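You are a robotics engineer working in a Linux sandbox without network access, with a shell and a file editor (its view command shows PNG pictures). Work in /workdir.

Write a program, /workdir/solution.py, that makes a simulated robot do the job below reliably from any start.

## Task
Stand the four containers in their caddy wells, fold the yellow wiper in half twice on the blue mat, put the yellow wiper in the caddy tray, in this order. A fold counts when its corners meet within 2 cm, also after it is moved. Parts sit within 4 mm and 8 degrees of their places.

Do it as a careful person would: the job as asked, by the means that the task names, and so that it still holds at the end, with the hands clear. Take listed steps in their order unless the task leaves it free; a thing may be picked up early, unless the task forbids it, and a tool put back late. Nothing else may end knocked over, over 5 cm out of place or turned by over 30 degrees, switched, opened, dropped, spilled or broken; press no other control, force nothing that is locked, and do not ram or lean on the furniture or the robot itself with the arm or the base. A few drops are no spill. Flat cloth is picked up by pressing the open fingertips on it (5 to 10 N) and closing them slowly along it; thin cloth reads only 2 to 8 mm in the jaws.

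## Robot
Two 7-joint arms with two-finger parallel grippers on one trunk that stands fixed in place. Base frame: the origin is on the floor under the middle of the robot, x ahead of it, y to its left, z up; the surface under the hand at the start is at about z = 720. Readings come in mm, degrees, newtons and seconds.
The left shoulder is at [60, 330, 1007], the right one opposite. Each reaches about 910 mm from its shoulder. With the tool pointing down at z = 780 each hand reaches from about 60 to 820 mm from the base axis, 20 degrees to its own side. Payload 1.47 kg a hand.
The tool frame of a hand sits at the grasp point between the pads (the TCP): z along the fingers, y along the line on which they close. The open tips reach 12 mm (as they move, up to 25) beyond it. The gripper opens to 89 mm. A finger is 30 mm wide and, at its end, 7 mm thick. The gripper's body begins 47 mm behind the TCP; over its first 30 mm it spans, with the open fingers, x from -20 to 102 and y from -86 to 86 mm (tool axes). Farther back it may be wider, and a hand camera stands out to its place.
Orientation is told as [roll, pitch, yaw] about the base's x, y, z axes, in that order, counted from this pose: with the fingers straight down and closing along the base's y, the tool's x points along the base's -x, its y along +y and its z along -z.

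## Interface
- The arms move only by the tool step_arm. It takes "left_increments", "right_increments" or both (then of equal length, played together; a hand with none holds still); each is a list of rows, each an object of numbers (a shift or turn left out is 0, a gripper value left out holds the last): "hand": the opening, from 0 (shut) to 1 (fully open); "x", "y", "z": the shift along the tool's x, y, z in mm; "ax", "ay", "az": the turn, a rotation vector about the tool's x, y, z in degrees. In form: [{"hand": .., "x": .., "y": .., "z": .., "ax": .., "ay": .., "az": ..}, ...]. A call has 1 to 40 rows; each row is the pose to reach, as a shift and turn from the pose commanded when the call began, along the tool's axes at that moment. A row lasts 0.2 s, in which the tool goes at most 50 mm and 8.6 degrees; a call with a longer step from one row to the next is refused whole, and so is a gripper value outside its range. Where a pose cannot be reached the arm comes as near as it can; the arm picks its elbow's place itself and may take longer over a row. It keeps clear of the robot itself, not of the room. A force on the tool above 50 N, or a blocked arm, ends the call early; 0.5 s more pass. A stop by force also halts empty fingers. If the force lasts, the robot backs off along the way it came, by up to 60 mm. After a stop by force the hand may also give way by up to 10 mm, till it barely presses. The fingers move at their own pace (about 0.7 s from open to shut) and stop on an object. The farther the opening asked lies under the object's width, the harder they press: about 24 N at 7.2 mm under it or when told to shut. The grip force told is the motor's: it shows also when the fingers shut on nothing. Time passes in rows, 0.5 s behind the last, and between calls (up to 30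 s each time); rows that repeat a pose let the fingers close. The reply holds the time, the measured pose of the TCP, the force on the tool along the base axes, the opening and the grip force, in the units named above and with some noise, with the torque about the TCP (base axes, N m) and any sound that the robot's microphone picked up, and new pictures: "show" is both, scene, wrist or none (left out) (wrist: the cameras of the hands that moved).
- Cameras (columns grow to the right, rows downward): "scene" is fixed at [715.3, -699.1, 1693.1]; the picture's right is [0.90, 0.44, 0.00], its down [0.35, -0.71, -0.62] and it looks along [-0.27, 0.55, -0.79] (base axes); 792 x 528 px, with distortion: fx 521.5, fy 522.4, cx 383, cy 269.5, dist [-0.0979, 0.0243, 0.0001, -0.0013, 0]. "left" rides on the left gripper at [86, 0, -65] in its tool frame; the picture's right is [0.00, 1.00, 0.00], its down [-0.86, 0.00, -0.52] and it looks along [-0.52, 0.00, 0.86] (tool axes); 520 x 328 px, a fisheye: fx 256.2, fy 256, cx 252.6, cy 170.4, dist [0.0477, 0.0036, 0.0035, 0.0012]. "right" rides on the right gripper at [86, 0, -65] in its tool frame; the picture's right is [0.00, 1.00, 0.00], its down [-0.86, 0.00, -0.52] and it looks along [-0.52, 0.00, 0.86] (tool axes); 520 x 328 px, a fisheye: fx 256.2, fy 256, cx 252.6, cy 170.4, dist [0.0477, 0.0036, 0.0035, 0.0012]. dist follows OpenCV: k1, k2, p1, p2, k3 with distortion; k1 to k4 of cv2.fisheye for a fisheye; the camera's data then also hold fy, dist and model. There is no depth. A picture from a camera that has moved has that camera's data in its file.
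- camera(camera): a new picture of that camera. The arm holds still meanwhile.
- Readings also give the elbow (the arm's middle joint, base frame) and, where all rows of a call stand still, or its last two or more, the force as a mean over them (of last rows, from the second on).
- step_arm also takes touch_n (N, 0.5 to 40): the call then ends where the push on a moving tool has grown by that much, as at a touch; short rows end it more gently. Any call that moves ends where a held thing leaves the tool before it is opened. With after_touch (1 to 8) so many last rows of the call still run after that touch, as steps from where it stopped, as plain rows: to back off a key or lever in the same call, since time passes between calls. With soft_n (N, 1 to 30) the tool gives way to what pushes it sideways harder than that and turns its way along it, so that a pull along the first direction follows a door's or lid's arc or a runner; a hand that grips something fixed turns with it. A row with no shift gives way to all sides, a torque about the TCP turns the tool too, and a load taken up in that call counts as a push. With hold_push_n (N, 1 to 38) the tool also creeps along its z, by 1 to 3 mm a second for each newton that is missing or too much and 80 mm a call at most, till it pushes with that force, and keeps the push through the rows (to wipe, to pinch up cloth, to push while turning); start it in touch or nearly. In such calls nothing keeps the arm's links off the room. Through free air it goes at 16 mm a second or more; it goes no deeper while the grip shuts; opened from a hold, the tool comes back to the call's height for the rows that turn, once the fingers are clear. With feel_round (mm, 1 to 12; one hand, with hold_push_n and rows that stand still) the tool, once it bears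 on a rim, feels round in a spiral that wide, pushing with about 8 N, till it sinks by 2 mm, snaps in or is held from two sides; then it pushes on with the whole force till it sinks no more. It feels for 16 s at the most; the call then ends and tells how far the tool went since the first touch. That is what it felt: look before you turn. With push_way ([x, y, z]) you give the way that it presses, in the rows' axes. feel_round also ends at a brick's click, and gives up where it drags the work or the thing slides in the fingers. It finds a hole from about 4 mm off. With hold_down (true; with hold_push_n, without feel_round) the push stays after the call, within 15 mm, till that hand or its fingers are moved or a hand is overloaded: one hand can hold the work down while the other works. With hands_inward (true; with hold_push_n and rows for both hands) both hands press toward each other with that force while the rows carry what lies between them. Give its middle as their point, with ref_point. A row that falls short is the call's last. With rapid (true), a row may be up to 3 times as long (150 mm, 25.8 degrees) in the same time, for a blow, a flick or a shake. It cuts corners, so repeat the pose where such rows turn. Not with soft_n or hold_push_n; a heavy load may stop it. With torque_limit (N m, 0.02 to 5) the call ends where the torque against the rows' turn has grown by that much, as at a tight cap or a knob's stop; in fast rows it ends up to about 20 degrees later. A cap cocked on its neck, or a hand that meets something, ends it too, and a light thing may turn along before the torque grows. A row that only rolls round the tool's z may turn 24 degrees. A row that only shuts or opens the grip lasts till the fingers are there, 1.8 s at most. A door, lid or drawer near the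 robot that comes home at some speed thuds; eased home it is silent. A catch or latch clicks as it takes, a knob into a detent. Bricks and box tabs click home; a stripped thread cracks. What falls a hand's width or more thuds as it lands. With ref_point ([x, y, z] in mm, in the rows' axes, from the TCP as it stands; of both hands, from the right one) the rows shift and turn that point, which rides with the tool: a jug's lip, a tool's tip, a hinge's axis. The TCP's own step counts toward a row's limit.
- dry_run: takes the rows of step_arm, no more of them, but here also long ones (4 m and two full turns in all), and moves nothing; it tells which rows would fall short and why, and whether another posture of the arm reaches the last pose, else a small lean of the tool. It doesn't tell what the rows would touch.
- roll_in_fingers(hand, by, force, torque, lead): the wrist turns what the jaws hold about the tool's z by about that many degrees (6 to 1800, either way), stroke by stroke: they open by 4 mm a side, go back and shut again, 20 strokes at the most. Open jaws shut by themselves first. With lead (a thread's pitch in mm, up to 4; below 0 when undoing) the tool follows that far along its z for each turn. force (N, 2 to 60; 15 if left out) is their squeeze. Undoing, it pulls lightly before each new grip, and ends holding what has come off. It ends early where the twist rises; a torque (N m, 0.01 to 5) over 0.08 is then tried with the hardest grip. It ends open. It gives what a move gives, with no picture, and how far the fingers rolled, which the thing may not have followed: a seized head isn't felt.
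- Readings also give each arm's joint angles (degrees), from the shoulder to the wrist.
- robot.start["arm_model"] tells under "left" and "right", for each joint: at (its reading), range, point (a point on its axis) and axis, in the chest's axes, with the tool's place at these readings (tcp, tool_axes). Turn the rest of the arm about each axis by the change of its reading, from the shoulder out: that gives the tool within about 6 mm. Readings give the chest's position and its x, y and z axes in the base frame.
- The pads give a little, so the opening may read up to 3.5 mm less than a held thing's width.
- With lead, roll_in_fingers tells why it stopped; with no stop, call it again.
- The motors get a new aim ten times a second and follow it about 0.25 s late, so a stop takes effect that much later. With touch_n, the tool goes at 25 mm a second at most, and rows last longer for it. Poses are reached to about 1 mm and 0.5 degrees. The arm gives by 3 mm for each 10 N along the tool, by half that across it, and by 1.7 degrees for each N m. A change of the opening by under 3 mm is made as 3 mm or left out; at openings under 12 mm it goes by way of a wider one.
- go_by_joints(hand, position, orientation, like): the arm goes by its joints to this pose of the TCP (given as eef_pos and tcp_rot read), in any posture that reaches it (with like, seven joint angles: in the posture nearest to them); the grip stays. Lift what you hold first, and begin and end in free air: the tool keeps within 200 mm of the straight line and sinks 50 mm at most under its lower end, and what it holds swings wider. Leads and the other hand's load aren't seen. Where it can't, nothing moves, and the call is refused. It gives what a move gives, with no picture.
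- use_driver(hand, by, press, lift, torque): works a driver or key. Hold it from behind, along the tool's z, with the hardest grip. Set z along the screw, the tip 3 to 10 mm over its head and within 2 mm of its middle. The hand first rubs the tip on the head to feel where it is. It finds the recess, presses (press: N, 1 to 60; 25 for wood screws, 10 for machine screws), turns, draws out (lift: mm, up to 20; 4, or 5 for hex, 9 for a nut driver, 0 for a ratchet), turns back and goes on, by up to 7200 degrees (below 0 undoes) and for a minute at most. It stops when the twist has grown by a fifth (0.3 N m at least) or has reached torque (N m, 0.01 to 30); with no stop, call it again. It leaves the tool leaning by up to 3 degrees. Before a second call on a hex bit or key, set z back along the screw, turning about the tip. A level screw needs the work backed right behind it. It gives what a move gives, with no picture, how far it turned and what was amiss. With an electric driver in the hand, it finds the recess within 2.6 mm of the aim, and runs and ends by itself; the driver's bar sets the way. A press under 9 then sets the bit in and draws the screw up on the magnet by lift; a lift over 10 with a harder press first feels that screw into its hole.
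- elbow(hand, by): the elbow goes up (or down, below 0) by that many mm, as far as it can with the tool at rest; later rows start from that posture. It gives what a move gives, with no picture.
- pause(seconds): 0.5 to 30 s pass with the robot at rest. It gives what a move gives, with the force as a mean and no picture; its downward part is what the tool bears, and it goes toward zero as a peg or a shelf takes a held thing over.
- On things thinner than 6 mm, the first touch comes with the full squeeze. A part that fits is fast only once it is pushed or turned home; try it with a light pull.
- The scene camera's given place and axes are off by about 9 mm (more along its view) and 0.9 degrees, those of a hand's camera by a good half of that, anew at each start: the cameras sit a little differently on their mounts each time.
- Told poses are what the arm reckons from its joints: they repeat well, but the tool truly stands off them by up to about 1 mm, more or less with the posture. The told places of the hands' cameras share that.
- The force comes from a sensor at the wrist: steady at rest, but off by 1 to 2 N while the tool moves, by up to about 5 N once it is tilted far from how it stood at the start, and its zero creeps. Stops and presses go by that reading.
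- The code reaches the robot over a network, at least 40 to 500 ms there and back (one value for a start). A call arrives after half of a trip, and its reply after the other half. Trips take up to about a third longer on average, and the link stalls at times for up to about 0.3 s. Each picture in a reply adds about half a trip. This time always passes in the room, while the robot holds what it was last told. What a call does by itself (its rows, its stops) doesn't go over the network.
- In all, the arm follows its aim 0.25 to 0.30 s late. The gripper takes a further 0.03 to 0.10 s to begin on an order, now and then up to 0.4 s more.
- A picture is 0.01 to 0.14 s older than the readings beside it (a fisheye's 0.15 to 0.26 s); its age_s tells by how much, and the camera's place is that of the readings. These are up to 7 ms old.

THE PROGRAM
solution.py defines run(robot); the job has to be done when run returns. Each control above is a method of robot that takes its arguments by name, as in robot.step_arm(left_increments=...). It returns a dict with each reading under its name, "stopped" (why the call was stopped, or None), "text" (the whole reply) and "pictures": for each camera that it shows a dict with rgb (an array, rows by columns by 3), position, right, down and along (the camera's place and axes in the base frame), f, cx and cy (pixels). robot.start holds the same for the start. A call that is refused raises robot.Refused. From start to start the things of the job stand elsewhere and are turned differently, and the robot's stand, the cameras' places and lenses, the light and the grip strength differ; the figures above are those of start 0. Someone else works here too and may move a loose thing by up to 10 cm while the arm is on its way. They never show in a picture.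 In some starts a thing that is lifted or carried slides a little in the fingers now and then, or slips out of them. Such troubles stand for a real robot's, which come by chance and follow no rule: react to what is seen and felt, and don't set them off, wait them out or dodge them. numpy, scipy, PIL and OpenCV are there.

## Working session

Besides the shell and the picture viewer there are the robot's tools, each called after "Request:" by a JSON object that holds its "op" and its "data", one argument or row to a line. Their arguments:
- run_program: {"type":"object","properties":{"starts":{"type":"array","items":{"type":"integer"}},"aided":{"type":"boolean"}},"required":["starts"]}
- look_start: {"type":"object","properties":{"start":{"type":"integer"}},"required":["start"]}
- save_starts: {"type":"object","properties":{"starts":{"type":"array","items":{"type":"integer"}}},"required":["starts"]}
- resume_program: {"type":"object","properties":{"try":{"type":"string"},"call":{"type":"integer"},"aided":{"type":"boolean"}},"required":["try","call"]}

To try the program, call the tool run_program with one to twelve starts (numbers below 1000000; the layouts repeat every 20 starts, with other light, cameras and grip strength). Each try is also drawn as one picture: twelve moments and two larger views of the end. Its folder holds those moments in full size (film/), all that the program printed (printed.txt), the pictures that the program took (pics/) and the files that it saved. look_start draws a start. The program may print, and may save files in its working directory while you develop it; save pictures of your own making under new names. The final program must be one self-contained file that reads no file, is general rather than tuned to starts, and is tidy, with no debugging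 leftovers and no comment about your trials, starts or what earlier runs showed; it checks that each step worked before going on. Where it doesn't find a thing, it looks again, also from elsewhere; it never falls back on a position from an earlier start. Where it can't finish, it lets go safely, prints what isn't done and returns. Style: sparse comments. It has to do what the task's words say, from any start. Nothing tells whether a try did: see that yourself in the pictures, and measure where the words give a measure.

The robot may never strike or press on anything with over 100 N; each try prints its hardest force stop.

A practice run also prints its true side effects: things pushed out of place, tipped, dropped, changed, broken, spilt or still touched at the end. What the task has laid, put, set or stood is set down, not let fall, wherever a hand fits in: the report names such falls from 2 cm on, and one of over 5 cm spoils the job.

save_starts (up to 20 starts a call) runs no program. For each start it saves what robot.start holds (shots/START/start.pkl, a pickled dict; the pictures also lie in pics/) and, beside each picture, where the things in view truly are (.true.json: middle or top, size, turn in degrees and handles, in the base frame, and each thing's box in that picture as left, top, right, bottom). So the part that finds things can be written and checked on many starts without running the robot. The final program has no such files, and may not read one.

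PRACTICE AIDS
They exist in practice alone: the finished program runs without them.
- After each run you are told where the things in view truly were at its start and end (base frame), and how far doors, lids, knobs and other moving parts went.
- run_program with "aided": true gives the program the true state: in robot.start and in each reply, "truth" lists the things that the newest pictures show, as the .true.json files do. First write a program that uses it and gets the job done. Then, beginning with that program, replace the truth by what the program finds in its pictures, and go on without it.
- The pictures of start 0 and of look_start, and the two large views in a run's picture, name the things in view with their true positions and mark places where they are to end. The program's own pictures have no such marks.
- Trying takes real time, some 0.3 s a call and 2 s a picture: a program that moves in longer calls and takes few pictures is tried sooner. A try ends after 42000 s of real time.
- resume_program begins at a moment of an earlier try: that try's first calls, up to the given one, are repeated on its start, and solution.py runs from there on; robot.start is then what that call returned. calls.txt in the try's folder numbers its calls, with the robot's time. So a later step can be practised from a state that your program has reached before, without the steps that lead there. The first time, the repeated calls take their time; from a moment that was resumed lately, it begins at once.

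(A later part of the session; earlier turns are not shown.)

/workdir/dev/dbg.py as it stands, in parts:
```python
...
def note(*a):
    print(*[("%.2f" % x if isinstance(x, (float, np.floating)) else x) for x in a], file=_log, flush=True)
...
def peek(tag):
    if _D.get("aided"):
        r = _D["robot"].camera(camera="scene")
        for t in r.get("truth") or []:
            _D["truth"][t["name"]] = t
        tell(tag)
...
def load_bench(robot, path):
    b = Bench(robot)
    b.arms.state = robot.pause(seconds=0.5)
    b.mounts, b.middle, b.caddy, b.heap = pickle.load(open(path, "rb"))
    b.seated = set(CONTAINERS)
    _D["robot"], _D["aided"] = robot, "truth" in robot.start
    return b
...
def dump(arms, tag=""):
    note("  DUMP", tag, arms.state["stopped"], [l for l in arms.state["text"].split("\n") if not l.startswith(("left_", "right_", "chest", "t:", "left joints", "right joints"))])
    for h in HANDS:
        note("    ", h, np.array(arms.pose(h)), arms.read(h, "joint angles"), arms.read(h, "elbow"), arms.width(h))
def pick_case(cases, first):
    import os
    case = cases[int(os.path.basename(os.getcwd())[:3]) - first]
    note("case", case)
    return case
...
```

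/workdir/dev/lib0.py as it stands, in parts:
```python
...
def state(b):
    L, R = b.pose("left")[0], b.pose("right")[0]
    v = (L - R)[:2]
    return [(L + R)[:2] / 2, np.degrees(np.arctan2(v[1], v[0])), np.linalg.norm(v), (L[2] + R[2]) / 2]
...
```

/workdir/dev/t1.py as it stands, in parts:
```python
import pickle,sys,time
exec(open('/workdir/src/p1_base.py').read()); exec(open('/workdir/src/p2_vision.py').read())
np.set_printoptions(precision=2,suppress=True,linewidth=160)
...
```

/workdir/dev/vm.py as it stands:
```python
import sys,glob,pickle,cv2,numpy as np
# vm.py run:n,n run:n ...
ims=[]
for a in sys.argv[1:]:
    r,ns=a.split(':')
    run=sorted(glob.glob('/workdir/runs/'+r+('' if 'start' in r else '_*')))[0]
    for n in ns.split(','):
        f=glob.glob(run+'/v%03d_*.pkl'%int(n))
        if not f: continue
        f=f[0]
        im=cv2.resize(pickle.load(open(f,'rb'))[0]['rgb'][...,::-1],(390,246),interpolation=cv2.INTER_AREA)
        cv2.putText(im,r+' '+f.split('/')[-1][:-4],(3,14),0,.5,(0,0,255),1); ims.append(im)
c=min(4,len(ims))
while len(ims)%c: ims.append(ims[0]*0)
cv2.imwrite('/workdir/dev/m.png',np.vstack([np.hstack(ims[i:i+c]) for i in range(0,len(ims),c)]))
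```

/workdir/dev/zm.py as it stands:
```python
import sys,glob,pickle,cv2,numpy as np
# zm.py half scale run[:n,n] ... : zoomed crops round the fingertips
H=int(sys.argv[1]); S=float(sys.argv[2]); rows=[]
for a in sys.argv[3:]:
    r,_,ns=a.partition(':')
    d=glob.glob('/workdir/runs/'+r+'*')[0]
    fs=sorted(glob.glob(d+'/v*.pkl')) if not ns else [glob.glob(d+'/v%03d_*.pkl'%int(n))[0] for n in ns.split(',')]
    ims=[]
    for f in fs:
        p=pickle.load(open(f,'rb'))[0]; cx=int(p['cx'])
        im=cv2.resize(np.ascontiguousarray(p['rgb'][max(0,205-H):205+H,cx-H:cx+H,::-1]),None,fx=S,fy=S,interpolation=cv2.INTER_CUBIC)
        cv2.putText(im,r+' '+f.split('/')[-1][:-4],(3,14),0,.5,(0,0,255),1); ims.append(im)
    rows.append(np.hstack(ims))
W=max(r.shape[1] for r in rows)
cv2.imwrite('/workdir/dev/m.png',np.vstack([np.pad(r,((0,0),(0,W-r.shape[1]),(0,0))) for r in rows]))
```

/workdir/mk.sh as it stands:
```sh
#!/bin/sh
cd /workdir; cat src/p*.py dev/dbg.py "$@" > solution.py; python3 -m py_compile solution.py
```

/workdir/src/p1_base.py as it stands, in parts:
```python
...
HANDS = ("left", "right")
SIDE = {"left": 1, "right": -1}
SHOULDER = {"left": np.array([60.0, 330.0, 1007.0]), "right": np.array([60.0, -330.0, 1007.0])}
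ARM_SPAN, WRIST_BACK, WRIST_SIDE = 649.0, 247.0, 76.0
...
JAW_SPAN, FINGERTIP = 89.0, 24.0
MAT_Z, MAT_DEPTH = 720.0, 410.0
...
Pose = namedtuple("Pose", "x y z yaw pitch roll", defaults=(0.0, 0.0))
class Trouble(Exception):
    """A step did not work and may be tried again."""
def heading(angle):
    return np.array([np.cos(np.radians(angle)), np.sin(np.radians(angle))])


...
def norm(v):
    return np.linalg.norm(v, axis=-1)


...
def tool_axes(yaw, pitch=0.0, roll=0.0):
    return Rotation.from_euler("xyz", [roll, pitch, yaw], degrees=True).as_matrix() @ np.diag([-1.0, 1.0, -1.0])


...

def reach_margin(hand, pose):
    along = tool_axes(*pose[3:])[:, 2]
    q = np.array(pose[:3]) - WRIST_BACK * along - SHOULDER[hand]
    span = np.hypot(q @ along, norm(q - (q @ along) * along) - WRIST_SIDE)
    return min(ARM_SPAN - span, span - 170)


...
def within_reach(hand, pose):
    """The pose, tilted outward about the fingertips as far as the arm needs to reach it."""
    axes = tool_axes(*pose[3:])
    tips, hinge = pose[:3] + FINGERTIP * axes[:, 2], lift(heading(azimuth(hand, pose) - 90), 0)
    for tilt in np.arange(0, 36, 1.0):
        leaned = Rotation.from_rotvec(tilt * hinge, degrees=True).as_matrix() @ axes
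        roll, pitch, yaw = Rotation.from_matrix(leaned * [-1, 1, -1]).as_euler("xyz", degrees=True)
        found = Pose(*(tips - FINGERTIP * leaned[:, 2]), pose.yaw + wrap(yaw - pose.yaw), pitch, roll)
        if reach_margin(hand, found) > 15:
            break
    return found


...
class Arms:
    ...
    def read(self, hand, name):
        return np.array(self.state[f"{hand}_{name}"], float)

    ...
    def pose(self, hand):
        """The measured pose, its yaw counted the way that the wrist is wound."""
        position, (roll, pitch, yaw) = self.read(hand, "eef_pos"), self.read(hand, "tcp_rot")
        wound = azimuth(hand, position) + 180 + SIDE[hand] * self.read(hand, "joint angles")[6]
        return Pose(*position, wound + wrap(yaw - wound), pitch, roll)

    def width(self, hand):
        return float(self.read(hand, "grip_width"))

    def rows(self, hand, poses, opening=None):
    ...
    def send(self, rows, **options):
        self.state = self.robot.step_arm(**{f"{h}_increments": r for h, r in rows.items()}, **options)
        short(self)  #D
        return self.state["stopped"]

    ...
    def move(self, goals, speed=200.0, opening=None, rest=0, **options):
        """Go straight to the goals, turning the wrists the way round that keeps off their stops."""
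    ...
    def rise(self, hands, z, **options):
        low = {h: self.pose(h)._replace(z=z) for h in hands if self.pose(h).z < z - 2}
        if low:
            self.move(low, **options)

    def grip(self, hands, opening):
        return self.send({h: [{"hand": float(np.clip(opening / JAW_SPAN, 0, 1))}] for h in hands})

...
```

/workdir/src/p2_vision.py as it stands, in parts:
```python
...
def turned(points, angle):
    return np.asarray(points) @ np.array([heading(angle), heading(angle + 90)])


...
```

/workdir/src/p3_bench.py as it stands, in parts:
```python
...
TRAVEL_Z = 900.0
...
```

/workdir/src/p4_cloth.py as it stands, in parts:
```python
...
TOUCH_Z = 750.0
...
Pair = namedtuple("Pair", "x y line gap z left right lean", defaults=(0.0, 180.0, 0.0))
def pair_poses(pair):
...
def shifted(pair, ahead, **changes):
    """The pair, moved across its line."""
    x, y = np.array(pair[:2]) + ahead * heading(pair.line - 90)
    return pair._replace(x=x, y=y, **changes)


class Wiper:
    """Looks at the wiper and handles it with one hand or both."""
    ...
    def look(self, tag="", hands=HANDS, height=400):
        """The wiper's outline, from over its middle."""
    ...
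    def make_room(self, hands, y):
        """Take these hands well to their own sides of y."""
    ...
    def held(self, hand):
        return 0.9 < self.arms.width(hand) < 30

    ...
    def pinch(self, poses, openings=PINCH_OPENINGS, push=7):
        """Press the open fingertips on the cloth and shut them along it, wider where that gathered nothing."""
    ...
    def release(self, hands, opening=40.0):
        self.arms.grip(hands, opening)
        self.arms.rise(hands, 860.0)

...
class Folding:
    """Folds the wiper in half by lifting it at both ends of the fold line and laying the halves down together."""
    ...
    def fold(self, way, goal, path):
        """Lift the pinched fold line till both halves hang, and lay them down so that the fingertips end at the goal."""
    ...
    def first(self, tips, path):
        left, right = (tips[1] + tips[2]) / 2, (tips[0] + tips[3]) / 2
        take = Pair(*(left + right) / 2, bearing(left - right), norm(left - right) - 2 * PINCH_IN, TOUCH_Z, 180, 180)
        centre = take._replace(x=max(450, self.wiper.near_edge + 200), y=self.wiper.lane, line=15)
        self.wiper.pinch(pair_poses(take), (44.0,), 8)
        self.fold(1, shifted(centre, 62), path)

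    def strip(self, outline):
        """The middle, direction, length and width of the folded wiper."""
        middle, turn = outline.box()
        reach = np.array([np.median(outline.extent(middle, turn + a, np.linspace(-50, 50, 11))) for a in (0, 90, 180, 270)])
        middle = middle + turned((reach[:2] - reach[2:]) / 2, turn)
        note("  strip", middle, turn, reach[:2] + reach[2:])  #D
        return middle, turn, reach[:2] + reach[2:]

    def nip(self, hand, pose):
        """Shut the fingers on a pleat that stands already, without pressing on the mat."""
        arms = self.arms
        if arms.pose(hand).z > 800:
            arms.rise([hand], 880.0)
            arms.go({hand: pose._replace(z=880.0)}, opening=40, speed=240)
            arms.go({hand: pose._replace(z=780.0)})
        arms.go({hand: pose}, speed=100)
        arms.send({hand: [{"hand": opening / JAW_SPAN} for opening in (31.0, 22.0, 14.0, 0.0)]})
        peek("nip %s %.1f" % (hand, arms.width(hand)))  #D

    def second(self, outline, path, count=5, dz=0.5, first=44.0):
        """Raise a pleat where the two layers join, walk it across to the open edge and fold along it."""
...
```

```bash
cd /workdir; cat runs/053_start4/log.txt | cut -c1-200; python3 dev/vm.py 053:1,2,3,4,5
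```

```text
case {'path': ((240, 150, 0), (210, 112, 10), (140, 100, 20), (0, 14, 25))}
  T v1 once [[312,127,721],[315,130,724],[601,208,722],[598,202,721]] d [5,296,7,296,300,292] 0.52
  strip [475.4  98. ] 15.28 [298.5 147. ]
  pinch 44.00 {'left': (2.3, 19.4, 746.7)}
  T first [[320,104,721],[323,107,724],[604,190,722],[600,185,721]] d [5,293,6,291,297,288] 0.48
  T nip left 4.1 [[313,122,721],[320,127,723],[599,185,722],[595,183,721]] d [9,285,5,289,293,281] 0.44
  T nip left 4.1 [[311,139,721],[318,143,724],[584,179,723],[590,179,721]] d [9,268,6,282,276,274] 0.41
  T nip left 6.4 [[315,182,721],[322,185,724],[576,183,723],[595,177,721]] d [8,254,20,280,261,273] 0.40
  T nip left 4.9 [[324,234,721],[332,236,724],[571,190,723],[594,176,721]] d [9,243,27,276,251,269] 0.39
  T nip right 0.0 [[324,234,721],[332,236,724],[571,190,723],[594,176,721]] d [9,243,27,276,251,269] 0.39
TROUBLE the wiper slipped out (None)
  DUMP  None []
     left [460.2 156.9 901.1 285.4   0.1  -0.3] [-22.5  -2.   45.6 130.    2.   51.7 127.2] [  99.2  305.  1301. ] 4.30
     right [490.9  39.5 900.  104.9   0.3  -0.2] [-83.8 -51.9 102.4  95.7  51.9  76.6  84.6] [  85.1  -88.1 1179.1] 0.00
```

View /workdir/dev/m.png

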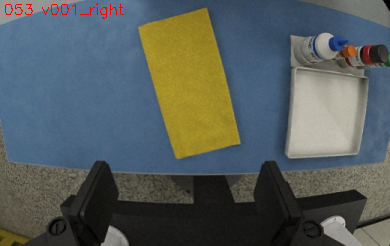

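```bash
cd /workdir; for r in 034 035 036 037 038 039 040 041 042; do echo == $r; grep -h "case\|pinch\|hang\|twice\|probe" runs/${r}_start4/log.txt | grep -v " P " | sed 's/, /,/g; s/sides.*//' | cut -c1-130 | tail -9; done; cat dev/m4.py
```

```text
== 034
  pinch 44.00 {'left': (2.9,15.6,746.0),'right': (2.3,23.9,746.4)}
  T fold hang [[444,-51,740],[441,-47,742],[437,249,741],[442,243,742]] 
  pinch 44.00 {'left': (2.3,21.6,747.4),'right': (3.5,23.2,746.6)}
  T fold hang [[527,165,743],[486,113,721],[461,179,721],[514,171,746]] 
== 035
case 035_start4 35
pinch 2.90 746.80
== 036
case (44,11,20,9)
pinch [(2.9,747.3,array([-1.4, 0.4,11.2])),(2.9,746.3,array([ 0.1, 0.4,12.2]))]
== 037
case (44,15,20,9)
pinch [(2.9,747.1,array([ 0.3, 0.8,13.6])),(4.1,746.5,array([-0.7,-0.5,14.4]))]
== 038
case (44,20,20,9)
pinch [(3.2,747.1,array([-1.8, 1.2,20.2])),(4.1,746.4,array([ 0.8, 1.2,19.3]))]
== 039
case (60,7,20,9)
pinch [(4.1,747.4,array([-0.8, 0. , 7.4])),(4.1,746.7,array([1.6,1. ,5.4]))]
== 040
case (52,8,12,9)
pinch [(8.7,748.7,array([-0.2, 0.9, 7.5])),(4.1,746.6,array([1.2,0.3,7.5]))]
== 041
case (70,8,12,9)
pinch [(4.1,747.3,array([-1.2, 0. , 7.1])),(3.5,746.6,array([-0.2, 0.3, 9.3]))]
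== 042
case (86,8,12,9)
pinch [(7.2,747.8,array([-1.8, 0.5, 9.5])),(8.1,747.2,array([ 1. ,-0.3, 8.9]))]
def run(robot):
    b = load_bench(robot, "/workdir/runs/022_start4/bench.pkl")
    w = Wiper(b); arms = b.arms
    opening, force, inset, step = pick_case([(52,8,12,9),(70,8,12,9),(86,8,12,9)], 40)
    peek("start"); C0 = corners_true()
    take = Pair(*(np.array([458., 141]) + (74.5 - inset - 61) * heading(22.3)), 22.3, 122, 880, 180, 0)
    go = lambda z, **k: arms.move(pair_poses(take._replace(z=z)), **k)
    arms.rise(HANDS, 900)
    arms.move(pair_poses(take._replace(z=900, gap=260, line=60, left=150, right=0)), opening=opening)
    go(880); go(775); go(752, speed=80)
    ramp = [opening] * 5 + list(np.arange(opening - step, 13, -step)) + [0.0]
    arms.send({h: [{"hand": float(x / JAW_SPAN)} for x in ramp] for h in HANDS}, hold_push_n=force)
    note("pinch", [(arms.width(h), float(arms.pose(h).z), arms.read(h, "force")) for h in HANDS])
    peek(""); note("R1", turned((corners_true() - C0)[:, :2], -22.3).round().tolist())
    b.look('left'); go(790, speed=80, rest=2); b.look('left'); go(903, speed=80, rest=2); b.look('left')
    peek(""); note("R2", lift(turned(corners_true()[:, :2] - take[:2], -22.3), corners_true()[:, 2]).round().tolist(), [arms.width(h) for h in HANDS], np.array(w.pair()))
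```

```bash
cd /workdir; grep -h "^R[12]" runs/03[5-9]_start4/log.txt runs/04[0-2]_start4/log.txt | sed 's/\.0//g; s/, /,/g' | cut -c1-100; python3 dev/zm.py 60 2.1 036 039 040 041 042; python3 - <<'E'
import cv2,numpy as np
a=cv2.imread('/workdir/dev/m.png'); h=a.shape[0]//5; r=[a[i*h:(i+1)*h] for i in range(5)]+[a[:h]*0]
cv2.imwrite('/workdir/dev/m.png',np.vstack([np.hstack(r[i:i+2]) for i in (0,2,4)]))
E
```

```text
R1 [[22,19],[21,17],[28,-28],[26,-30]]
R1 [[-6,18],[-6,15],[8,-22],[6,-23]]
R2 [[79,-13,739],[-29,-49,721],[3,61,725],[67,1,740]] [2.9,2.3] [450.7 138.9  23.6 122.6 896.7 178.7
R1 [[-1,14],[0,14],[10,-21],[8,-23]]
R2 [[82,-11,738],[52,-11,721],[54,17,721],[74,19,741]] [2.9,4.1] [450.8 138.2  23.8 121.3 894.3 178.
R1 [[1,14],[1,13],[12,-22],[11,-23]]
R2 [[83,-26,739],[60,-1,727],[68,16,726],[73,20,737]] [2.9,3.5] [449.6 138.1  23.6 123.1 891.2 178.7
R1 [[1,28],[2,27],[6,-31],[3,-32]]
R2 [[82,-9,757],[70,2,753],[42,17,731],[74,14,760]] [4.1,3.5] [451.1 137.9  23.2 122.1 899.  179.  3
R1 [[-7,14],[-7,14],[4,-22],[1,-25]]
R2 [[72,-16,744],[64,-9,741],[70,15,741],[78,16,762]] [4.9,4.1] [459.4 141.8  22.1 122.  902.6 180.1
R1 [[2,31],[1,28],[6,-33],[3,-34]]
R2 [[76,-13,761],[65,-1,757],[32,11,734],[63,18,764]] [3.5,3.5] [459.6 141.1  22.3 122.  902.7 180. 
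R1 [[2,40],[3,40],[9,-47],[6,-47]]
R2 [[73,-5,772],[64,-2,768],[77,15,766],[75,20,778]] [6.7,7.2] [459.8 141.5  22.1 121.8 903.1 180.2 Traceback (most recent call last):
  File "/workdir/dev/zm.py", line 13, in <module>
    rows.append(np.hstack(ims))
                ~~~~~~~~~^^^^^
    return _nx.concatenate(arrs, 1, dtype=dtype, casting=casting)
           ~~~~~~~~~~~~~~~^^^^^^^^^^^^^^^^^^^^^^^^^^^^^^^^^^^^^^^
ValueError: need at least one array to concatenate
```

View /workdir/dev/m.png

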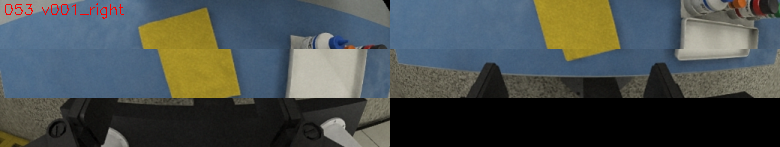

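```bash
cd /workdir; cat > dev/m4.py <<'E'
P = ((240, 150, 0), (210, 112, 10), (140, 100, 20), (0, 14, 25))
L, R, B = ["left"], ["right"], HANDS
FIRST = 54
CASES = [(135, [(B, 44, 8, 9)]),
         (135, [(R, 44, 8, 9), (L, 44, 8, 9)]),
         (135, [(R, 62, 8, 9), (L, 62, 5, 9)]),
         (135, [(B, 32, 8, 5), (B, 32, 5, 5)])]
def run(robot):
    gap, seq = pick_case(CASES, FIRST)
    b = load_bench(robot, "/workdir/runs/022_start4/bench.pkl")
    w = Wiper(b); arms = b.arms; f = Folding(w)
    take = Pair(475.4, 98, 105.3, gap, 880, 180, 0)
    go = lambda z, **k: arms.move(pair_poses(take._replace(z=z)), **k)
    arms.move(pair_poses(take._replace(z=880, gap=280)), opening=seq[0][1])
    go(880); go(775); go(756, speed=80)
    for hands, opening, force, step in seq:
        if arms.width(hands[0]) < 20:
            arms.move({h: arms.pose(h)._replace(z=758) for h in hands}, opening=14); arms.grip(hands, opening)
        arms.move({h: pair_poses(take._replace(z=752))[h] for h in hands})
        ramp = [opening] * 4 + list(np.arange(opening - step, 13, -step)) + [0.0]
        arms.send({h: [{"hand": float(x / JAW_SPAN)} for x in ramp] for h in hands}, hold_push_n=force)
        peek("pinch %.1f %.1f" % (arms.width("left"), arms.width("right"))); b.look("left")
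    f.fold(-1, take._replace(x=350, y=100, line=90), P)
    peek("end")
E
./mk.sh dev/m4.py
```

```text
(no output)
```

Request:
{"op": "resume_program", "data": {
  "try": "050_start4",
  "call": 216,
  "aided": true
}}

```text
start 4: the program crashed; ended at 424 s after 18 calls; force stops 0; side effects: wk wiper is still touched; picture: runs/054_start4/film.png
truly, at the start (base frame, mm): rinse bottle middle [343.0, 574.0, 790.0], turned -36.0 degrees; swab canister middle [376.0, 434.0, 773.0], turned 156.0 degrees; duster can middle [426.0, 246.0, 782.0], turned -12.0 degrees; lens fluid vial middle [636.0, 189.0, 764.0], turned 6.0 degrees; yellow wiper middle [407.0, 59.0, 734.0], its own corners [[439.0, 111.0, 721.0], [511.0, 81.0, 739.0], [327.0, -43.0, 721.0], [357.0, 141.0, 721.0]], 33% lying open; blue mat top [480.0, 70.0, 720.0], turned -90.0 degrees; caddy tray top [420.0, -240.0, 724.0], turned -90.0 degrees; wipe-down caddy middle [456.0, -240.0, 737.0], turned -90.0 degrees; laser line leaflet middle [791.0, 50.0, 853.0], turned 90.0 degrees
truly, at the end (base frame, mm): rinse bottle middle [561.0, -158.0, 794.0], turned -37.0 degrees; swab canister middle [560.0, -335.0, 777.0], turned 156.0 degrees; duster can middle [561.0, -276.0, 786.0], turned -11.0 degrees; lens fluid vial middle [560.0, -220.0, 768.0], turned 7.0 degrees; yellow wiper middle [525.0, 86.0, 760.0], its own corners [[504.0, 79.0, 721.0], [535.0, 177.0, 721.0], [571.0, 176.0, 721.0], [600.0, 100.0, 721.0]], 20% lying open; blue mat top [480.0, 70.0, 720.0], turned -90.0 degrees; caddy tray top [420.0, -240.0, 724.0], turned -90.0 degrees; wipe-down caddy middle [456.0, -240.0, 737.0], turned -90.0 degrees; laser line leaflet middle [791.0, 50.0, 853.0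], turned 90.0 degrees
Traceback (most recent call last):
  File "solution.py", line 1626, in run
    f.fold(-1, take._replace(x=350, y=100, line=90), P)
    ~~~~~~^^^^^^^^^^^^^^^^^^^^^^^^^^^^^^^^^^^^^^^^^^^^^
  File "solution.py", line 1451, in fold
    wiper.sweep([a, b], 80)
    ~~~~~~~~~~~^^^^^^^^^^^^
  File "solution.py", line 1250, in sweep
    stopped = self.arms.play(tracks)
  File "solution.py", line 188, in play
    stopped = self.send({h: self.rows(h, t[first:first + 40], opening) for h, t in tracks.items()}, **options)
  File "solution.py", line 182, in send
    self.state = self.robot.step_arm(**{f"{h}_increments": r for h, r in rows.items()}, **options)
                 ~~~~~~~~~~~~~~~~~~~^^^^^^^^^^^^^^^^^^^^^^^^^^^^^^^^^^^^^^^^^^^^^^^^^^^^^^^^^^^^^^
Refused: row 10 steps farther than a row can; nothing moved
```

Request:
{"op": "resume_program", "data": {
  "try": "050_start4",
  "call": 216,
  "aided": true
}}

```text
start 4: the program crashed; ended at 427 s after 22 calls; force stops 0; side effects: wk wiper is still touched; picture: runs/055_start4/film.png
truly, at the start (base frame, mm): rinse bottle middle [343.0, 574.0, 790.0], turned -36.0 degrees; swab canister middle [376.0, 434.0, 773.0], turned 156.0 degrees; duster can middle [426.0, 246.0, 782.0], turned -12.0 degrees; lens fluid vial middle [636.0, 189.0, 764.0], turned 6.0 degrees; yellow wiper middle [407.0, 59.0, 734.0], its own corners [[439.0, 111.0, 721.0], [511.0, 81.0, 739.0], [327.0, -43.0, 721.0], [357.0, 141.0, 721.0]], 33% lying open; blue mat top [480.0, 70.0, 720.0], turned -90.0 degrees; caddy tray top [420.0, -240.0, 724.0], turned -90.0 degrees; wipe-down caddy middle [456.0, -240.0, 737.0], turned -90.0 degrees; laser line leaflet middle [791.0, 50.0, 853.0],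 turned 90.0 degrees
truly, at the end (base frame, mm): rinse bottle middle [561.0, -158.0, 794.0], turned -37.0 degrees; swab canister middle [560.0, -335.0, 777.0], turned 156.0 degrees; duster can middle [561.0, -276.0, 786.0], turned -11.0 degrees; lens fluid vial middle [560.0, -220.0, 768.0], turned 7.0 degrees; yellow wiper middle [512.0, 102.0, 766.0], its own corners [[551.0, 174.0, 721.0], [525.0, 184.0, 721.0], [560.0, 172.0, 722.0], [555.0, 170.0, 721.0]], 15% lying open; blue mat top [480.0, 70.0, 720.0], turned -90.0 degrees; caddy tray top [420.0, -240.0, 724.0], turned -90.0 degrees; wipe-down caddy middle [456.0, -240.0, 737.0], turned -90.0 degrees; laser line leaflet middle [791.0, 50.0, 853.0], turned 90.0 degrees
Traceback (most recent call last):
  File "solution.py", line 1626, in run
    f.fold(-1, take._replace(x=350, y=100, line=90), P)
    ~~~~~~^^^^^^^^^^^^^^^^^^^^^^^^^^^^^^^^^^^^^^^^^^^^^
  File "solution.py", line 1451, in fold
    wiper.sweep([a, b], 80)
    ~~~~~~~~~~~^^^^^^^^^^^^
  File "solution.py", line 1250, in sweep
    stopped = self.arms.play(tracks)
  File "solution.py", line 188, in play
    stopped = self.send({h: self.rows(h, t[first:first + 40], opening) for h, t in tracks.items()}, **options)
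  File "solution.py", line 182, in send
    self.state = self.robot.step_arm(**{f"{h}_increments": r for h, r in rows.items()}, **options)
                 ~~~~~~~~~~~~~~~~~~~^^^^^^^^^^^^^^^^^^^^^^^^^^^^^^^^^^^^^^^^^^^^^^^^^^^^^^^^^^^^^^
Refused: row 10 steps farther than a row can; nothing moved
```

Request:
{"op": "resume_program", "data": {
  "try": "050_start4",
  "call": 216,
  "aided": true
}}

```text
start 4: the program crashed; ended at 427 s after 22 calls; force stops 0; side effects: wk wiper is still touched; picture: runs/056_start4/film.png
truly, at the start (base frame, mm): rinse bottle middle [343.0, 574.0, 790.0], turned -36.0 degrees; swab canister middle [376.0, 434.0, 773.0], turned 156.0 degrees; duster can middle [426.0, 246.0, 782.0], turned -12.0 degrees; lens fluid vial middle [636.0, 189.0, 764.0], turned 6.0 degrees; yellow wiper middle [407.0, 59.0, 734.0], its own corners [[439.0, 111.0, 721.0], [511.0, 81.0, 739.0], [327.0, -43.0, 721.0], [357.0, 141.0, 721.0]], 33% lying open; blue mat top [480.0, 70.0, 720.0], turned -90.0 degrees; caddy tray top [420.0, -240.0, 724.0], turned -90.0 degrees; wipe-down caddy middle [456.0, -240.0, 737.0], turned -90.0 degrees; laser line leaflet middle [791.0, 50.0, 853.0], turned 90.0 degrees
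truly, at the end (base frame, mm): rinse bottle middle [561.0, -158.0, 794.0], turned -37.0 degrees; swab canister middle [560.0, -335.0, 777.0], turned 156.0 degrees; duster can middle [561.0, -276.0, 786.0], turned -11.0 degrees; lens fluid vial middle [560.0, -220.0, 768.0], turned 7.0 degrees; yellow wiper middle [506.0, 97.0, 772.0], its own corners [[555.0, 147.0, 721.0], [506.0, 171.0, 721.0], [537.0, 173.0, 721.0], [532.0, 169.0, 721.0]], 14% lying open; blue mat top [480.0, 70.0, 720.0], turned -90.0 degrees; caddy tray top [420.0, -240.0, 724.0], turned -90.0 degrees; wipe-down caddy middle [456.0, -240.0, 737.0], turned -90.0 degrees; laser line leaflet middle [791.0, 50.0, 853.0], turned 90.0 degrees
Traceback (most recent call last):
  File "solution.py", line 1626, in run
    f.fold(-1, take._replace(x=350, y=100, line=90), P)
    ~~~~~~^^^^^^^^^^^^^^^^^^^^^^^^^^^^^^^^^^^^^^^^^^^^^
  File "solution.py", line 1451, in fold
    wiper.sweep([a, b], 80)
    ~~~~~~~~~~~^^^^^^^^^^^^
  File "solution.py", line 1250, in sweep
    stopped = self.arms.play(tracks)
  File "solution.py", line 188, in play
    stopped = self.send({h: self.rows(h, t[first:first + 40], opening) for h, t in tracks.items()}, **options)
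  File "solution.py", line 182, in send
    self.state = self.robot.step_arm(**{f"{h}_increments": r for h, r in rows.items()}, **options)
                 ~~~~~~~~~~~~~~~~~~~^^^^^^^^^^^^^^^^^^^^^^^^^^^^^^^^^^^^^^^^^^^^^^^^^^^^^^^^^^^^^^
Refused: row 10 steps farther than a row can; nothing moved
```

Request:
{"op": "resume_program", "data": {
  "try": "050_start4",
  "call": 216,
  "aided": true
}}

```text
start 4: the program crashed; ended at 435 s after 24 calls; force stops 0; side effects: wk wiper is still touched; picture: runs/057_start4/film.png
truly, at the start (base frame, mm): rinse bottle middle [343.0, 574.0, 790.0], turned -36.0 degrees; swab canister middle [376.0, 434.0, 773.0], turned 156.0 degrees; duster can middle [426.0, 246.0, 782.0], turned -12.0 degrees; lens fluid vial middle [636.0, 189.0, 764.0], turned 6.0 degrees; yellow wiper middle [407.0, 59.0, 734.0], its own corners [[439.0, 111.0, 721.0], [511.0, 81.0, 739.0], [327.0, -43.0, 721.0], [357.0, 141.0, 721.0]], 33% lying open; blue mat top [480.0, 70.0, 720.0], turned -90.0 degrees; caddy tray top [420.0, -240.0, 724.0], turned -90.0 degrees; wipe-down caddy middle [456.0, -240.0, 737.0], turned -90.0 degrees; laser line leaflet middle [791.0, 50.0, 853.0], turned 90.0 degrees
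truly, at the end (base frame, mm): rinse bottle middle [561.0, -158.0, 794.0], turned -37.0 degrees; swab canister middle [560.0, -335.0, 777.0], turned 156.0 degrees; duster can middle [561.0, -276.0, 786.0], turned -11.0 degrees; lens fluid vial middle [560.0, -220.0, 768.0], turned 7.0 degrees; yellow wiper middle [530.0, 80.0, 757.0], its own corners [[554.0, 142.0, 721.0], [551.0, 167.0, 721.0], [568.0, 179.0, 721.0], [606.0, 33.0, 721.0]], 20% lying open; blue mat top [480.0, 70.0, 720.0], turned -90.0 degrees; caddy tray top [420.0, -240.0, 724.0], turned -90.0 degrees; wipe-down caddy middle [456.0, -240.0, 737.0], turned -90.0 degrees; laser line leaflet middle [791.0, 50.0, 853.0], turned 90.0 degrees
Traceback (most recent call last):
  File "solution.py", line 1626, in run
    f.fold(-1, take._replace(x=350, y=100, line=90), P)
    ~~~~~~^^^^^^^^^^^^^^^^^^^^^^^^^^^^^^^^^^^^^^^^^^^^^
  File "solution.py", line 1451, in fold
    wiper.sweep([a, b], 80)
    ~~~~~~~~~~~^^^^^^^^^^^^
  File "solution.py", line 1250, in sweep
    stopped = self.arms.play(tracks)
  File "solution.py", line 188, in play
    stopped = self.send({h: self.rows(h, t[first:first + 40], opening) for h, t in tracks.items()}, **options)
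  File "solution.py", line 182, in send
    self.state = self.robot.step_arm(**{f"{h}_increments": r for h, r in rows.items()}, **options)
                 ~~~~~~~~~~~~~~~~~~~^^^^^^^^^^^^^^^^^^^^^^^^^^^^^^^^^^^^^^^^^^^^^^^^^^^^^^^^^^^^^^
Refused: row 10 steps farther than a row can; nothing moved
```

```bash
cd /workdir; cat runs/05[4-7]_start4/log.txt | grep -v "T fold \[" | cut -c1-200; python3 dev/vm.py 054:1 055:1,2 056:1,2 057:1,2
```

```text
case (135, [(('left', 'right'), 44, 8, 9)])
  T pinch 2.9 4.9 [[330,130,721],[335,132,724],[587,202,722],[586,197,721]] d [6,262,5,265,267,259] 0.46
  T fold hang [[433,91,721],[443,162,741],[455,163,737],[520,108,721]] d [74,13,87,89,77,96] 0.11
case (135, [(['right'], 44, 8, 9), (['left'], 44, 8, 9)])
  T pinch 43.5 3.2 [[321,110,721],[325,113,724],[609,188,722],[604,185,721]] d [6,294,6,293,298,288] 0.48
  T pinch 4.3 3.2 [[335,134,721],[345,138,723],[589,198,722],[587,194,721]] d [11,251,5,259,262,248] 0.44
  T fold hang [[445,161,737],[442,170,756],[470,159,738],[467,161,737]] d [21,35,4,22,25,33] 0.10
case (135, [(['right'], 62, 8, 9), (['left'], 62, 5, 9)])
  T pinch 61.5 3.5 [[326,101,721],[330,104,724],[599,183,722],[595,179,721]] d [6,280,6,280,285,275] 0.44
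  T pinch 4.1 3.5 [[339,127,721],[352,135,724],[572,198,722],[571,192,721]] d [16,229,6,241,244,226] 0.41
  T fold hang [[460,133,728],[443,156,759],[460,166,757],[460,162,755]] d [42,20,4,40,44,18] 0.07
case (135, [(('left', 'right'), 32, 8, 5), (('left', 'right'), 32, 5, 5)])
  T pinch 2.3 2.3 [[322,123,721],[331,129,723],[588,202,721],[594,194,721]] d [11,267,10,281,277,271] 0.47
  T pinch 2.9 2.3 [[323,122,721],[333,129,723],[587,201,721],[598,192,721]] d [12,264,14,284,276,272] 0.47
  T fold hang [[435,129,721],[452,157,739],[464,162,739],[543,77,721]] d [37,13,117,120,47,122] 0.12
```

View /workdir/dev/m.png

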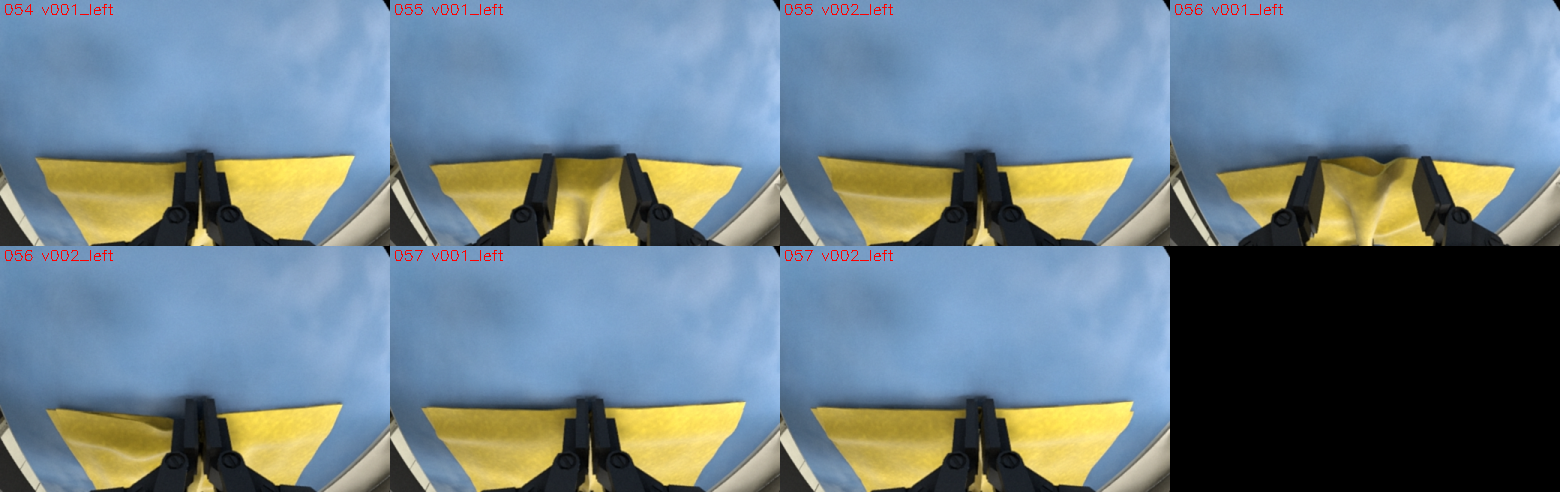

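```bash
cd /workdir; python3 - <<'E'
s=open('src/p1_base.py').read()
s=s.replace('''def reach_margin(hand, pose):
    along = tool_axes(*pose[3:])[:, 2]
    q = np.array(pose[:3]) - WRIST_BACK * along - SHOULDER[hand]
    span = np.hypot(q @ along, norm(q - (q @ along) * along) - WRIST_SIDE)
    return min(ARM_SPAN - span, span - 170)
''','''def arm_span(hand, pose):
    """The distance from the shoulder to the wrist."""
    along = tool_axes(*pose[3:])[:, 2]
    q = np.array(pose[:3]) - WRIST_BACK * along - SHOULDER[hand]
    return np.hypot(q @ along, norm(q - (q @ along) * along) - WRIST_SIDE)


def reach_margin(hand, pose):
    return min(ARM_SPAN - arm_span(hand, pose), arm_span(hand, pose) - 170)
''').replace("if reach_margin(hand, found) > 15:","if arm_span(hand, found) < ARM_SPAN - 15:")
open('src/p1_base.py','w').write(s)
s=open('src/p4_cloth.py').read()
s=s[:s.index('    def nip(')]+'''    def second(self, outline, path, opening=84.0, gap=122.0, ahead=0.0, push=8):
        wiper = self.wiper
        middle, turn, size = self.strip(outline)
        take = shifted(Pair(*middle, turn + 90, gap, TOUCH_Z, 180, 0), ahead)
        wiper.pinch(pair_poses(take), (opening,), push)
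        self.fold(1, take._replace(x=self.bench.caddy[0] + 15, y=wiper.lane - 60, line=15), path)

    def store(self, outline, depth=26.0, push=6, roll=5.0, height=36.0):
        """Scoop up the fold and draw the wiper low over the rim into the tray, so that its layers stay as they lie."""
        wiper, arms = self.wiper, self.arms
        start, heads, size = self.strip(outline)
        tray, turn = self.bench.caddy[:2], self.bench.caddy[2]
        openings = [44.0] * 4 + [38.0, 32.0, 26.0, 20.0, 14.0, 0.0]
        poses = [Pose(*(start + turned([0, depth - max(w, 8) / 2 - size[1] / 2], heads)), TOUCH_Z + 3, heads + 180, 0, -roll)
                 for w in openings]
        wiper.make_room(["left"], start[1])
        arms.rise(["right"], 880.0)
        for z, speed in ((880.0, 240), (775.0, 200), (poses[0].z, 80)):
            arms.go({"right": poses[0]._replace(z=z)}, opening=openings[0], speed=speed)
        arms.send({"right": [dict(row, hand=w / JAW_SPAN) for row, w in zip(arms.rows("right", poses), openings)]}, hold_push_n=push)
        peek("scoop %.1f" % arms.width("right")); self.bench.look("right")  #D
        z = MAT_Z + FINGERTIP + height
        arms.go({"right": Pose(*(poses[-1][:2] + 10 * heading(heads - 90)), z, heads + 180, 0, -10)}, speed=50)
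        for spot, z, lean in (((-10, 170), z, 20), ((-10, -55), z, 20), ((-10, -80), 758, 25)):
            arms.go({"right": Pose(*(tray + turned(spot, turn)), z, turn + 180, 0, -lean)}, speed=70)
            peek("store")  #D
            if not wiper.held("right"):
                raise Trouble("the wiper slipped out")
        wiper.release(["right"], 22)
        wiper.spot = tray
'''
open('src/p4_cloth.py','w').write(s)
E
cat > dev/m3.py <<'E'
P = ((250, 135, 0), (220, 90, 10), (140, 80, 20), (0, 14, 25))
CASES = [dict(path=P), dict(path=P, opening=78.), dict(path=P, opening=88., gap=130)]
def run(robot):
    case = pick_case(CASES, 58)
    b = load_bench(robot, "/workdir/runs/022_start4/bench.pkl")
    w = Wiper(b); f = Folding(w); w.spot = np.array([474., 100.])
    try:
        f.second(w.look("once"), **case)
        robot.pause(seconds=0.5)
        o = w.look("twice")
        f.store(o)
        o = w.look("tray", ["right"]); f.strip(o)
    except Exception as t:
        note("TROUBLE", repr(t)); dump(b.arms)
E
./mk.sh dev/m3.py
```

```text
(no output)
```

Request:
{"op": "resume_program", "data": {
  "try": "050_start4",
  "call": 216,
  "aided": true
}}

```text
start 4: the program ran to its end; ended at 430 s after 13 calls; force stops 0; side effects: wk wiper is still touched; picture: runs/058_start4/film.png
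truly, at the start (base frame, mm): rinse bottle middle [343.0, 574.0, 790.0], turned -36.0 degrees; swab canister middle [376.0, 434.0, 773.0], turned 156.0 degrees; duster can middle [426.0, 246.0, 782.0], turned -12.0 degrees; lens fluid vial middle [636.0, 189.0, 764.0], turned 6.0 degrees; yellow wiper middle [407.0, 59.0, 734.0], its own corners [[439.0, 111.0, 721.0], [511.0, 81.0, 739.0], [327.0, -43.0, 721.0], [357.0, 141.0, 721.0]], 33% lying open; blue mat top [480.0, 70.0, 720.0], turned -90.0 degrees; caddy tray top [420.0, -240.0, 724.0], turned -90.0 degrees; wipe-down caddy middle [456.0, -240.0, 737.0], turned -90.0 degrees; laser line leaflet middle [791.0, 50.0, 853.0], turned 90.0 degrees
truly, at the end (base frame, mm): rinse bottle middle [561.0, -158.0, 794.0], turned -37.0 degrees; swab canister middle [560.0, -335.0, 777.0], turned 156.0 degrees; duster can middle [561.0, -276.0, 786.0], turned -11.0 degrees; lens fluid vial middle [560.0, -220.0, 768.0], turned 7.0 degrees; yellow wiper middle [391.0, 250.0, 810.0], its own corners [[444.0, 294.0, 737.0], [451.0, 298.0, 751.0], [452.0, 279.0, 738.0], [446.0, 276.0, 738.0]], 7% lying open; blue mat top [480.0, 70.0, 720.0], turned -90.0 degrees; caddy tray top [420.0, -240.0, 724.0], turned -90.0 degrees; laser line leaflet middle [791.0, 50.0, 853.0], turned 90.0 degrees
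```

```bash
cd /workdir; cat runs/058_start4/log.txt | cut -c1-200; python3 dev/vm.py 058:2,3,4,5
```

```text
case {'path': ((250, 135, 0), (220, 90, 10), (140, 80, 20), (0, 14, 25))}
  T v1 once [[312,127,721],[315,130,724],[601,208,722],[598,202,721]] d [5,296,7,296,300,292] 0.52
  strip [475.5  98.1] 15.26 [298.5 147. ]
  pinch 84.00 {'left': (8.1, 14.4, 747.7), 'right': (4.3, 6.5, 747.0)}
  T fold hang [[457,167,754],[455,173,766],[466,169,754],[467,161,754]] d [14,17,8,12,9,21] 0.06
  SHORT right hand : row 14 (row 14: joint 7 at its end (1 is at the shoulder); short by 18.0 mm and 5.0 degrees) [[438, 286, 882, 206, 0, 0], [339, 216, 883, 32, 0, 0]] t 430.30
TROUBLE Trouble('the hands fell short')
  DUMP  None ['right hand out of reach, approached as far as the arm can: row 14 (row 14: joint 7 at its end (1 is at the shoulder); short by 18.0 mm and 5.0 degrees)']
     left [438.1 286.1 882.1 206.3   0.2   0. ] [ 65.3 -18.7 -57.6 142.2 -21.   49.9  49.3] [  71.9  410.1 1294. ] 5.20
     right [339.2 215.6 882.8  31.8  -0.3   0. ] [-70.9 -87.6  74.   81.8  89.9 105.9 175.1] [  12.   -36.9 1034. ] 4.30Traceback (most recent call last):
  File "/workdir/dev/vm.py", line 14, in <module>
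    while len(ims)%c: ims.append(ims[0]*0)
          ~~~~~~~~^~
ZeroDivisionError: integer modulo by zero
```

View /workdir/dev/m.png

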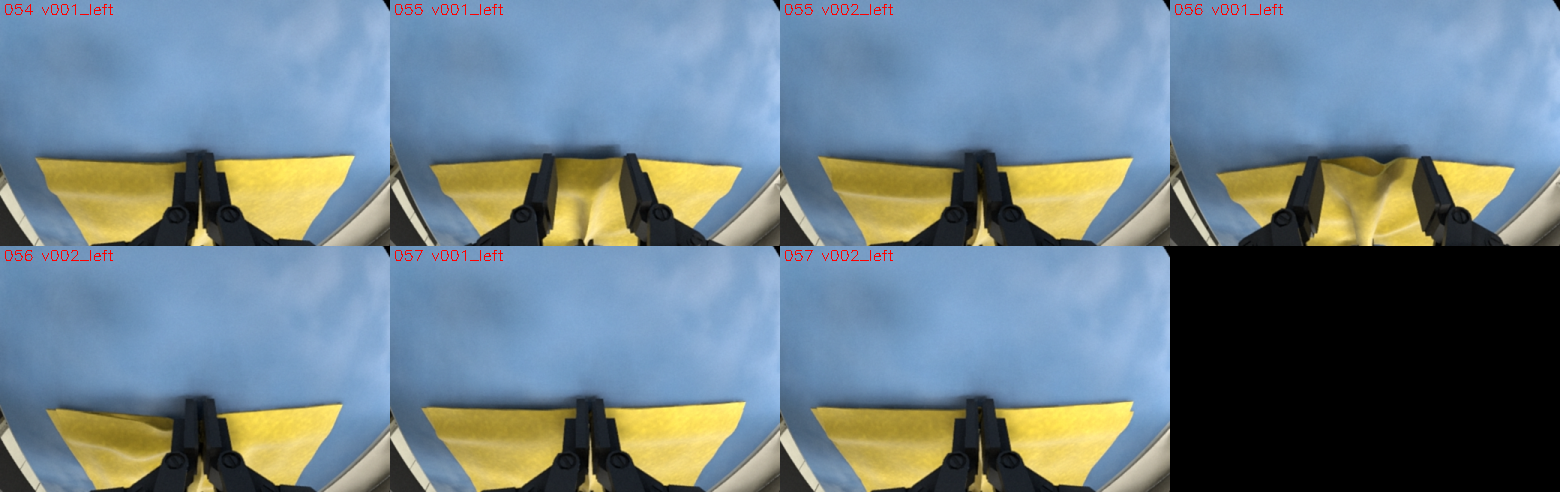

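```bash
cd /workdir; python3 - <<'E'
s=open('src/p4_cloth.py').read()
s=s.replace('''        centre = take._replace(x=max(450, self.wiper.near_edge + 200), y=self.wiper.lane, line=15)
''','''        centre = take._replace(x=max(430, self.wiper.near_edge + 140), y=self.wiper.lane + 70, line=112)
''').replace("self.fold(1, shifted(centre, 62), path)","self.fold(-1, shifted(centre, -62), path)")
s=s.replace('''        take = shifted(Pair(*middle, turn + 90, gap, TOUCH_Z, 180, 0), ahead)
''','''        take = shifted(Pair(*middle, turn, gap, TOUCH_Z, 180, 0), ahead)
        wiper.arms.rise(HANDS, TRAVEL_Z)
        wiper.arms.move({h: p._replace(y=p.y + 110 * SIDE[h] * (h == "left"), z=TRAVEL_Z) for h, p in pair_poses(take).items()}, opening=opening)
''').replace("y=wiper.lane - 60, line=15), path)","y=wiper.lane - 20, line=20), path)")
open('src/p4_cloth.py','w').write(s)
E
cat > dev/m3.py <<'E'
P1 = ((230, 150, 10), (200, 115, 20), (140, 105, 25), (0, 12, 25))
P = ((250, 135, 0), (220, 90, 10), (140, 80, 20), (0, 14, 25))
CASES = [dict(path=P), dict(path=P, opening=78.), dict(path=P, opening=88., gap=130)]
def run(robot):
    case = pick_case(CASES, 59)
    b = load_bench(robot, "/workdir/runs/022_start4/bench.pkl")
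    w = Wiper(b); f = Folding(w); w.spot = np.array([440., 160.])
    try:
        if b.arms.state["t"] < 380:
            f.first(np.array([[587.0, -46.0], [583.0, 244.0], [291.0, 248.0], [293.0, -45.0]]), P1)
            robot.pause(seconds=0.5)
        f.second(w.look("once"), **case)
        robot.pause(seconds=0.5)
        o = w.look("twice")
        f.store(o)
        o = w.look("tray", ["right"]); f.strip(o)
    except Exception as t:
        note("TROUBLE", repr(t)); dump(b.arms)
E
./mk.sh dev/m3.py
```

```text
(no output)
```

Request:
{"op": "resume_program", "data": {
  "try": "022_start4",
  "call": 198,
  "aided": true
}}

```text
start 4: the program ran to its end; ended at 396 s after 14 calls; force stops 0; side effects: wk wiper is still touched; picture: runs/059_start4/film.png
truly, at the start (base frame, mm): rinse bottle middle [343.0, 574.0, 790.0], turned -36.0 degrees; swab canister middle [376.0, 434.0, 773.0], turned 156.0 degrees; duster can middle [426.0, 246.0, 782.0], turned -12.0 degrees; lens fluid vial middle [636.0, 189.0, 764.0], turned 6.0 degrees; yellow wiper middle [407.0, 59.0, 734.0], its own corners [[439.0, 111.0, 721.0], [511.0, 81.0, 739.0], [327.0, -43.0, 721.0], [357.0, 141.0, 721.0]], 33% lying open; blue mat top [480.0, 70.0, 720.0], turned -90.0 degrees; caddy tray top [420.0, -240.0, 724.0], turned -90.0 degrees; wipe-down caddy middle [456.0, -240.0, 737.0], turned -90.0 degrees; laser line leaflet middle [791.0, 50.0, 853.0], turned 90.0 degrees
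truly, at the end (base frame, mm): rinse bottle middle [561.0, -158.0, 794.0], turned -37.0 degrees; swab canister middle [560.0, -335.0, 777.0], turned 156.0 degrees; duster can middle [561.0, -276.0, 786.0], turned -11.0 degrees; lens fluid vial middle [560.0, -220.0, 768.0], turned 7.0 degrees; yellow wiper middle [468.0, 184.0, 734.0], its own corners [[590.0, 73.0, 721.0], [578.0, 71.0, 721.0], [469.0, 346.0, 721.0], [479.0, 345.0, 724.0]], 45% lying open; blue mat top [480.0, 70.0, 720.0], turned -90.0 degrees; caddy tray top [420.0, -240.0, 724.0], turned -90.0 degrees; wipe-down caddy middle [456.0, -240.0, 737.0], turned -90.0 degrees; laser line leaflet middle [791.0, 50.0, 853.0], turned 90.0 degrees
```

```bash
cd /workdir; cat runs/059_start4/log.txt | cut -c1-200; grep pause runs/059_start4/calls.txt | tail -3
```

```text
case {'path': ((250, 135, 0), (220, 90, 10), (140, 80, 20), (0, 14, 25))}
  pinch 44.00 {'left': (2.9, 9.9, 746.2), 'right': (2.3, 23.9, 746.3)}
  T fold hang [[445,-50,737],[443,-46,739],[437,251,739],[442,245,739]] d [5,297,8,295,301,291] 0.07
  T fold [[637,93,735],[635,95,735],[530,373,736],[538,369,737]] d [3,297,9,293,300,291] 0.09
  T fold [[632,102,721],[630,92,721],[522,369,721],[543,366,721]] d [10,297,21,279,289,287] 0.18
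  T fold [[622,87,721],[609,85,721],[497,359,721],[508,358,721]] d [13,296,11,294,299,291] 0.27
  SHORT left hand : row 7 (row 7: the arm would meet the robot's body; short by 7.0 mm and 0.0 degrees) [[366, 286, 791, 292, 0, 25], [460, 39, 788, 292, 0, 25]] t 395.90
TROUBLE Trouble('the hands fell short')
  DUMP  None ["left hand out of reach, approached as far as the arm can: row 7 (row 7: the arm would meet the robot's body; short by 7.0 mm and 0.0 degrees)"]
     left [366.5 286.  791.2 292.1  -0.3  25. ] [-39.9 -19.8  46.8 173.4 -51.4  -2.9 171.9] [  33.8  259.2 1294.8] 2.90
     right [459.5  39.4 787.5 291.9   0.1  25.2] [ -84.3  -34.6  134.6  127.3   55.7   10.4 -105.2] [  77.  -130.8 1226.9] 2.30
135 237.1 s pause
199 366.2 s pause
```

```bash
cd /workdir; python3 - <<'E'
s=open('src/p1_base.py').read()
s=s.replace('''tilted outward about the fingertips as far as''','''tilted about the fingertips as far as''')
s=s.replace('''    for tilt in np.arange(0, 36, 1.0):
''','''    for tilt in np.arange(0, 36, 1.0) * np.sign(arm_span(hand, pose) - ARM_SPAN / 2):
''').replace("if arm_span(hand, found) < ARM_SPAN - 15:","if reach_margin(hand, found) > 15:")
open('src/p1_base.py','w').write(s)
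s=open('src/p4_cloth.py').read()
s=s.replace("x=max(430, self.wiper.near_edge + 140), y=self.wiper.lane + 70, line=112","x=max(460, self.wiper.near_edge + 130), y=self.wiper.lane + 40, line=105")
open('src/p4_cloth.py','w').write(s)
E
sed -i 's/^P1 = .*/P1 = ((200, 145, 10), (175, 115, 20), (135, 103, 25), (0, 12, 25))/; s/CASES, 59/CASES, 60/' dev/m3.py; ./mk.sh dev/m3.py
```

```text
(no output)
```

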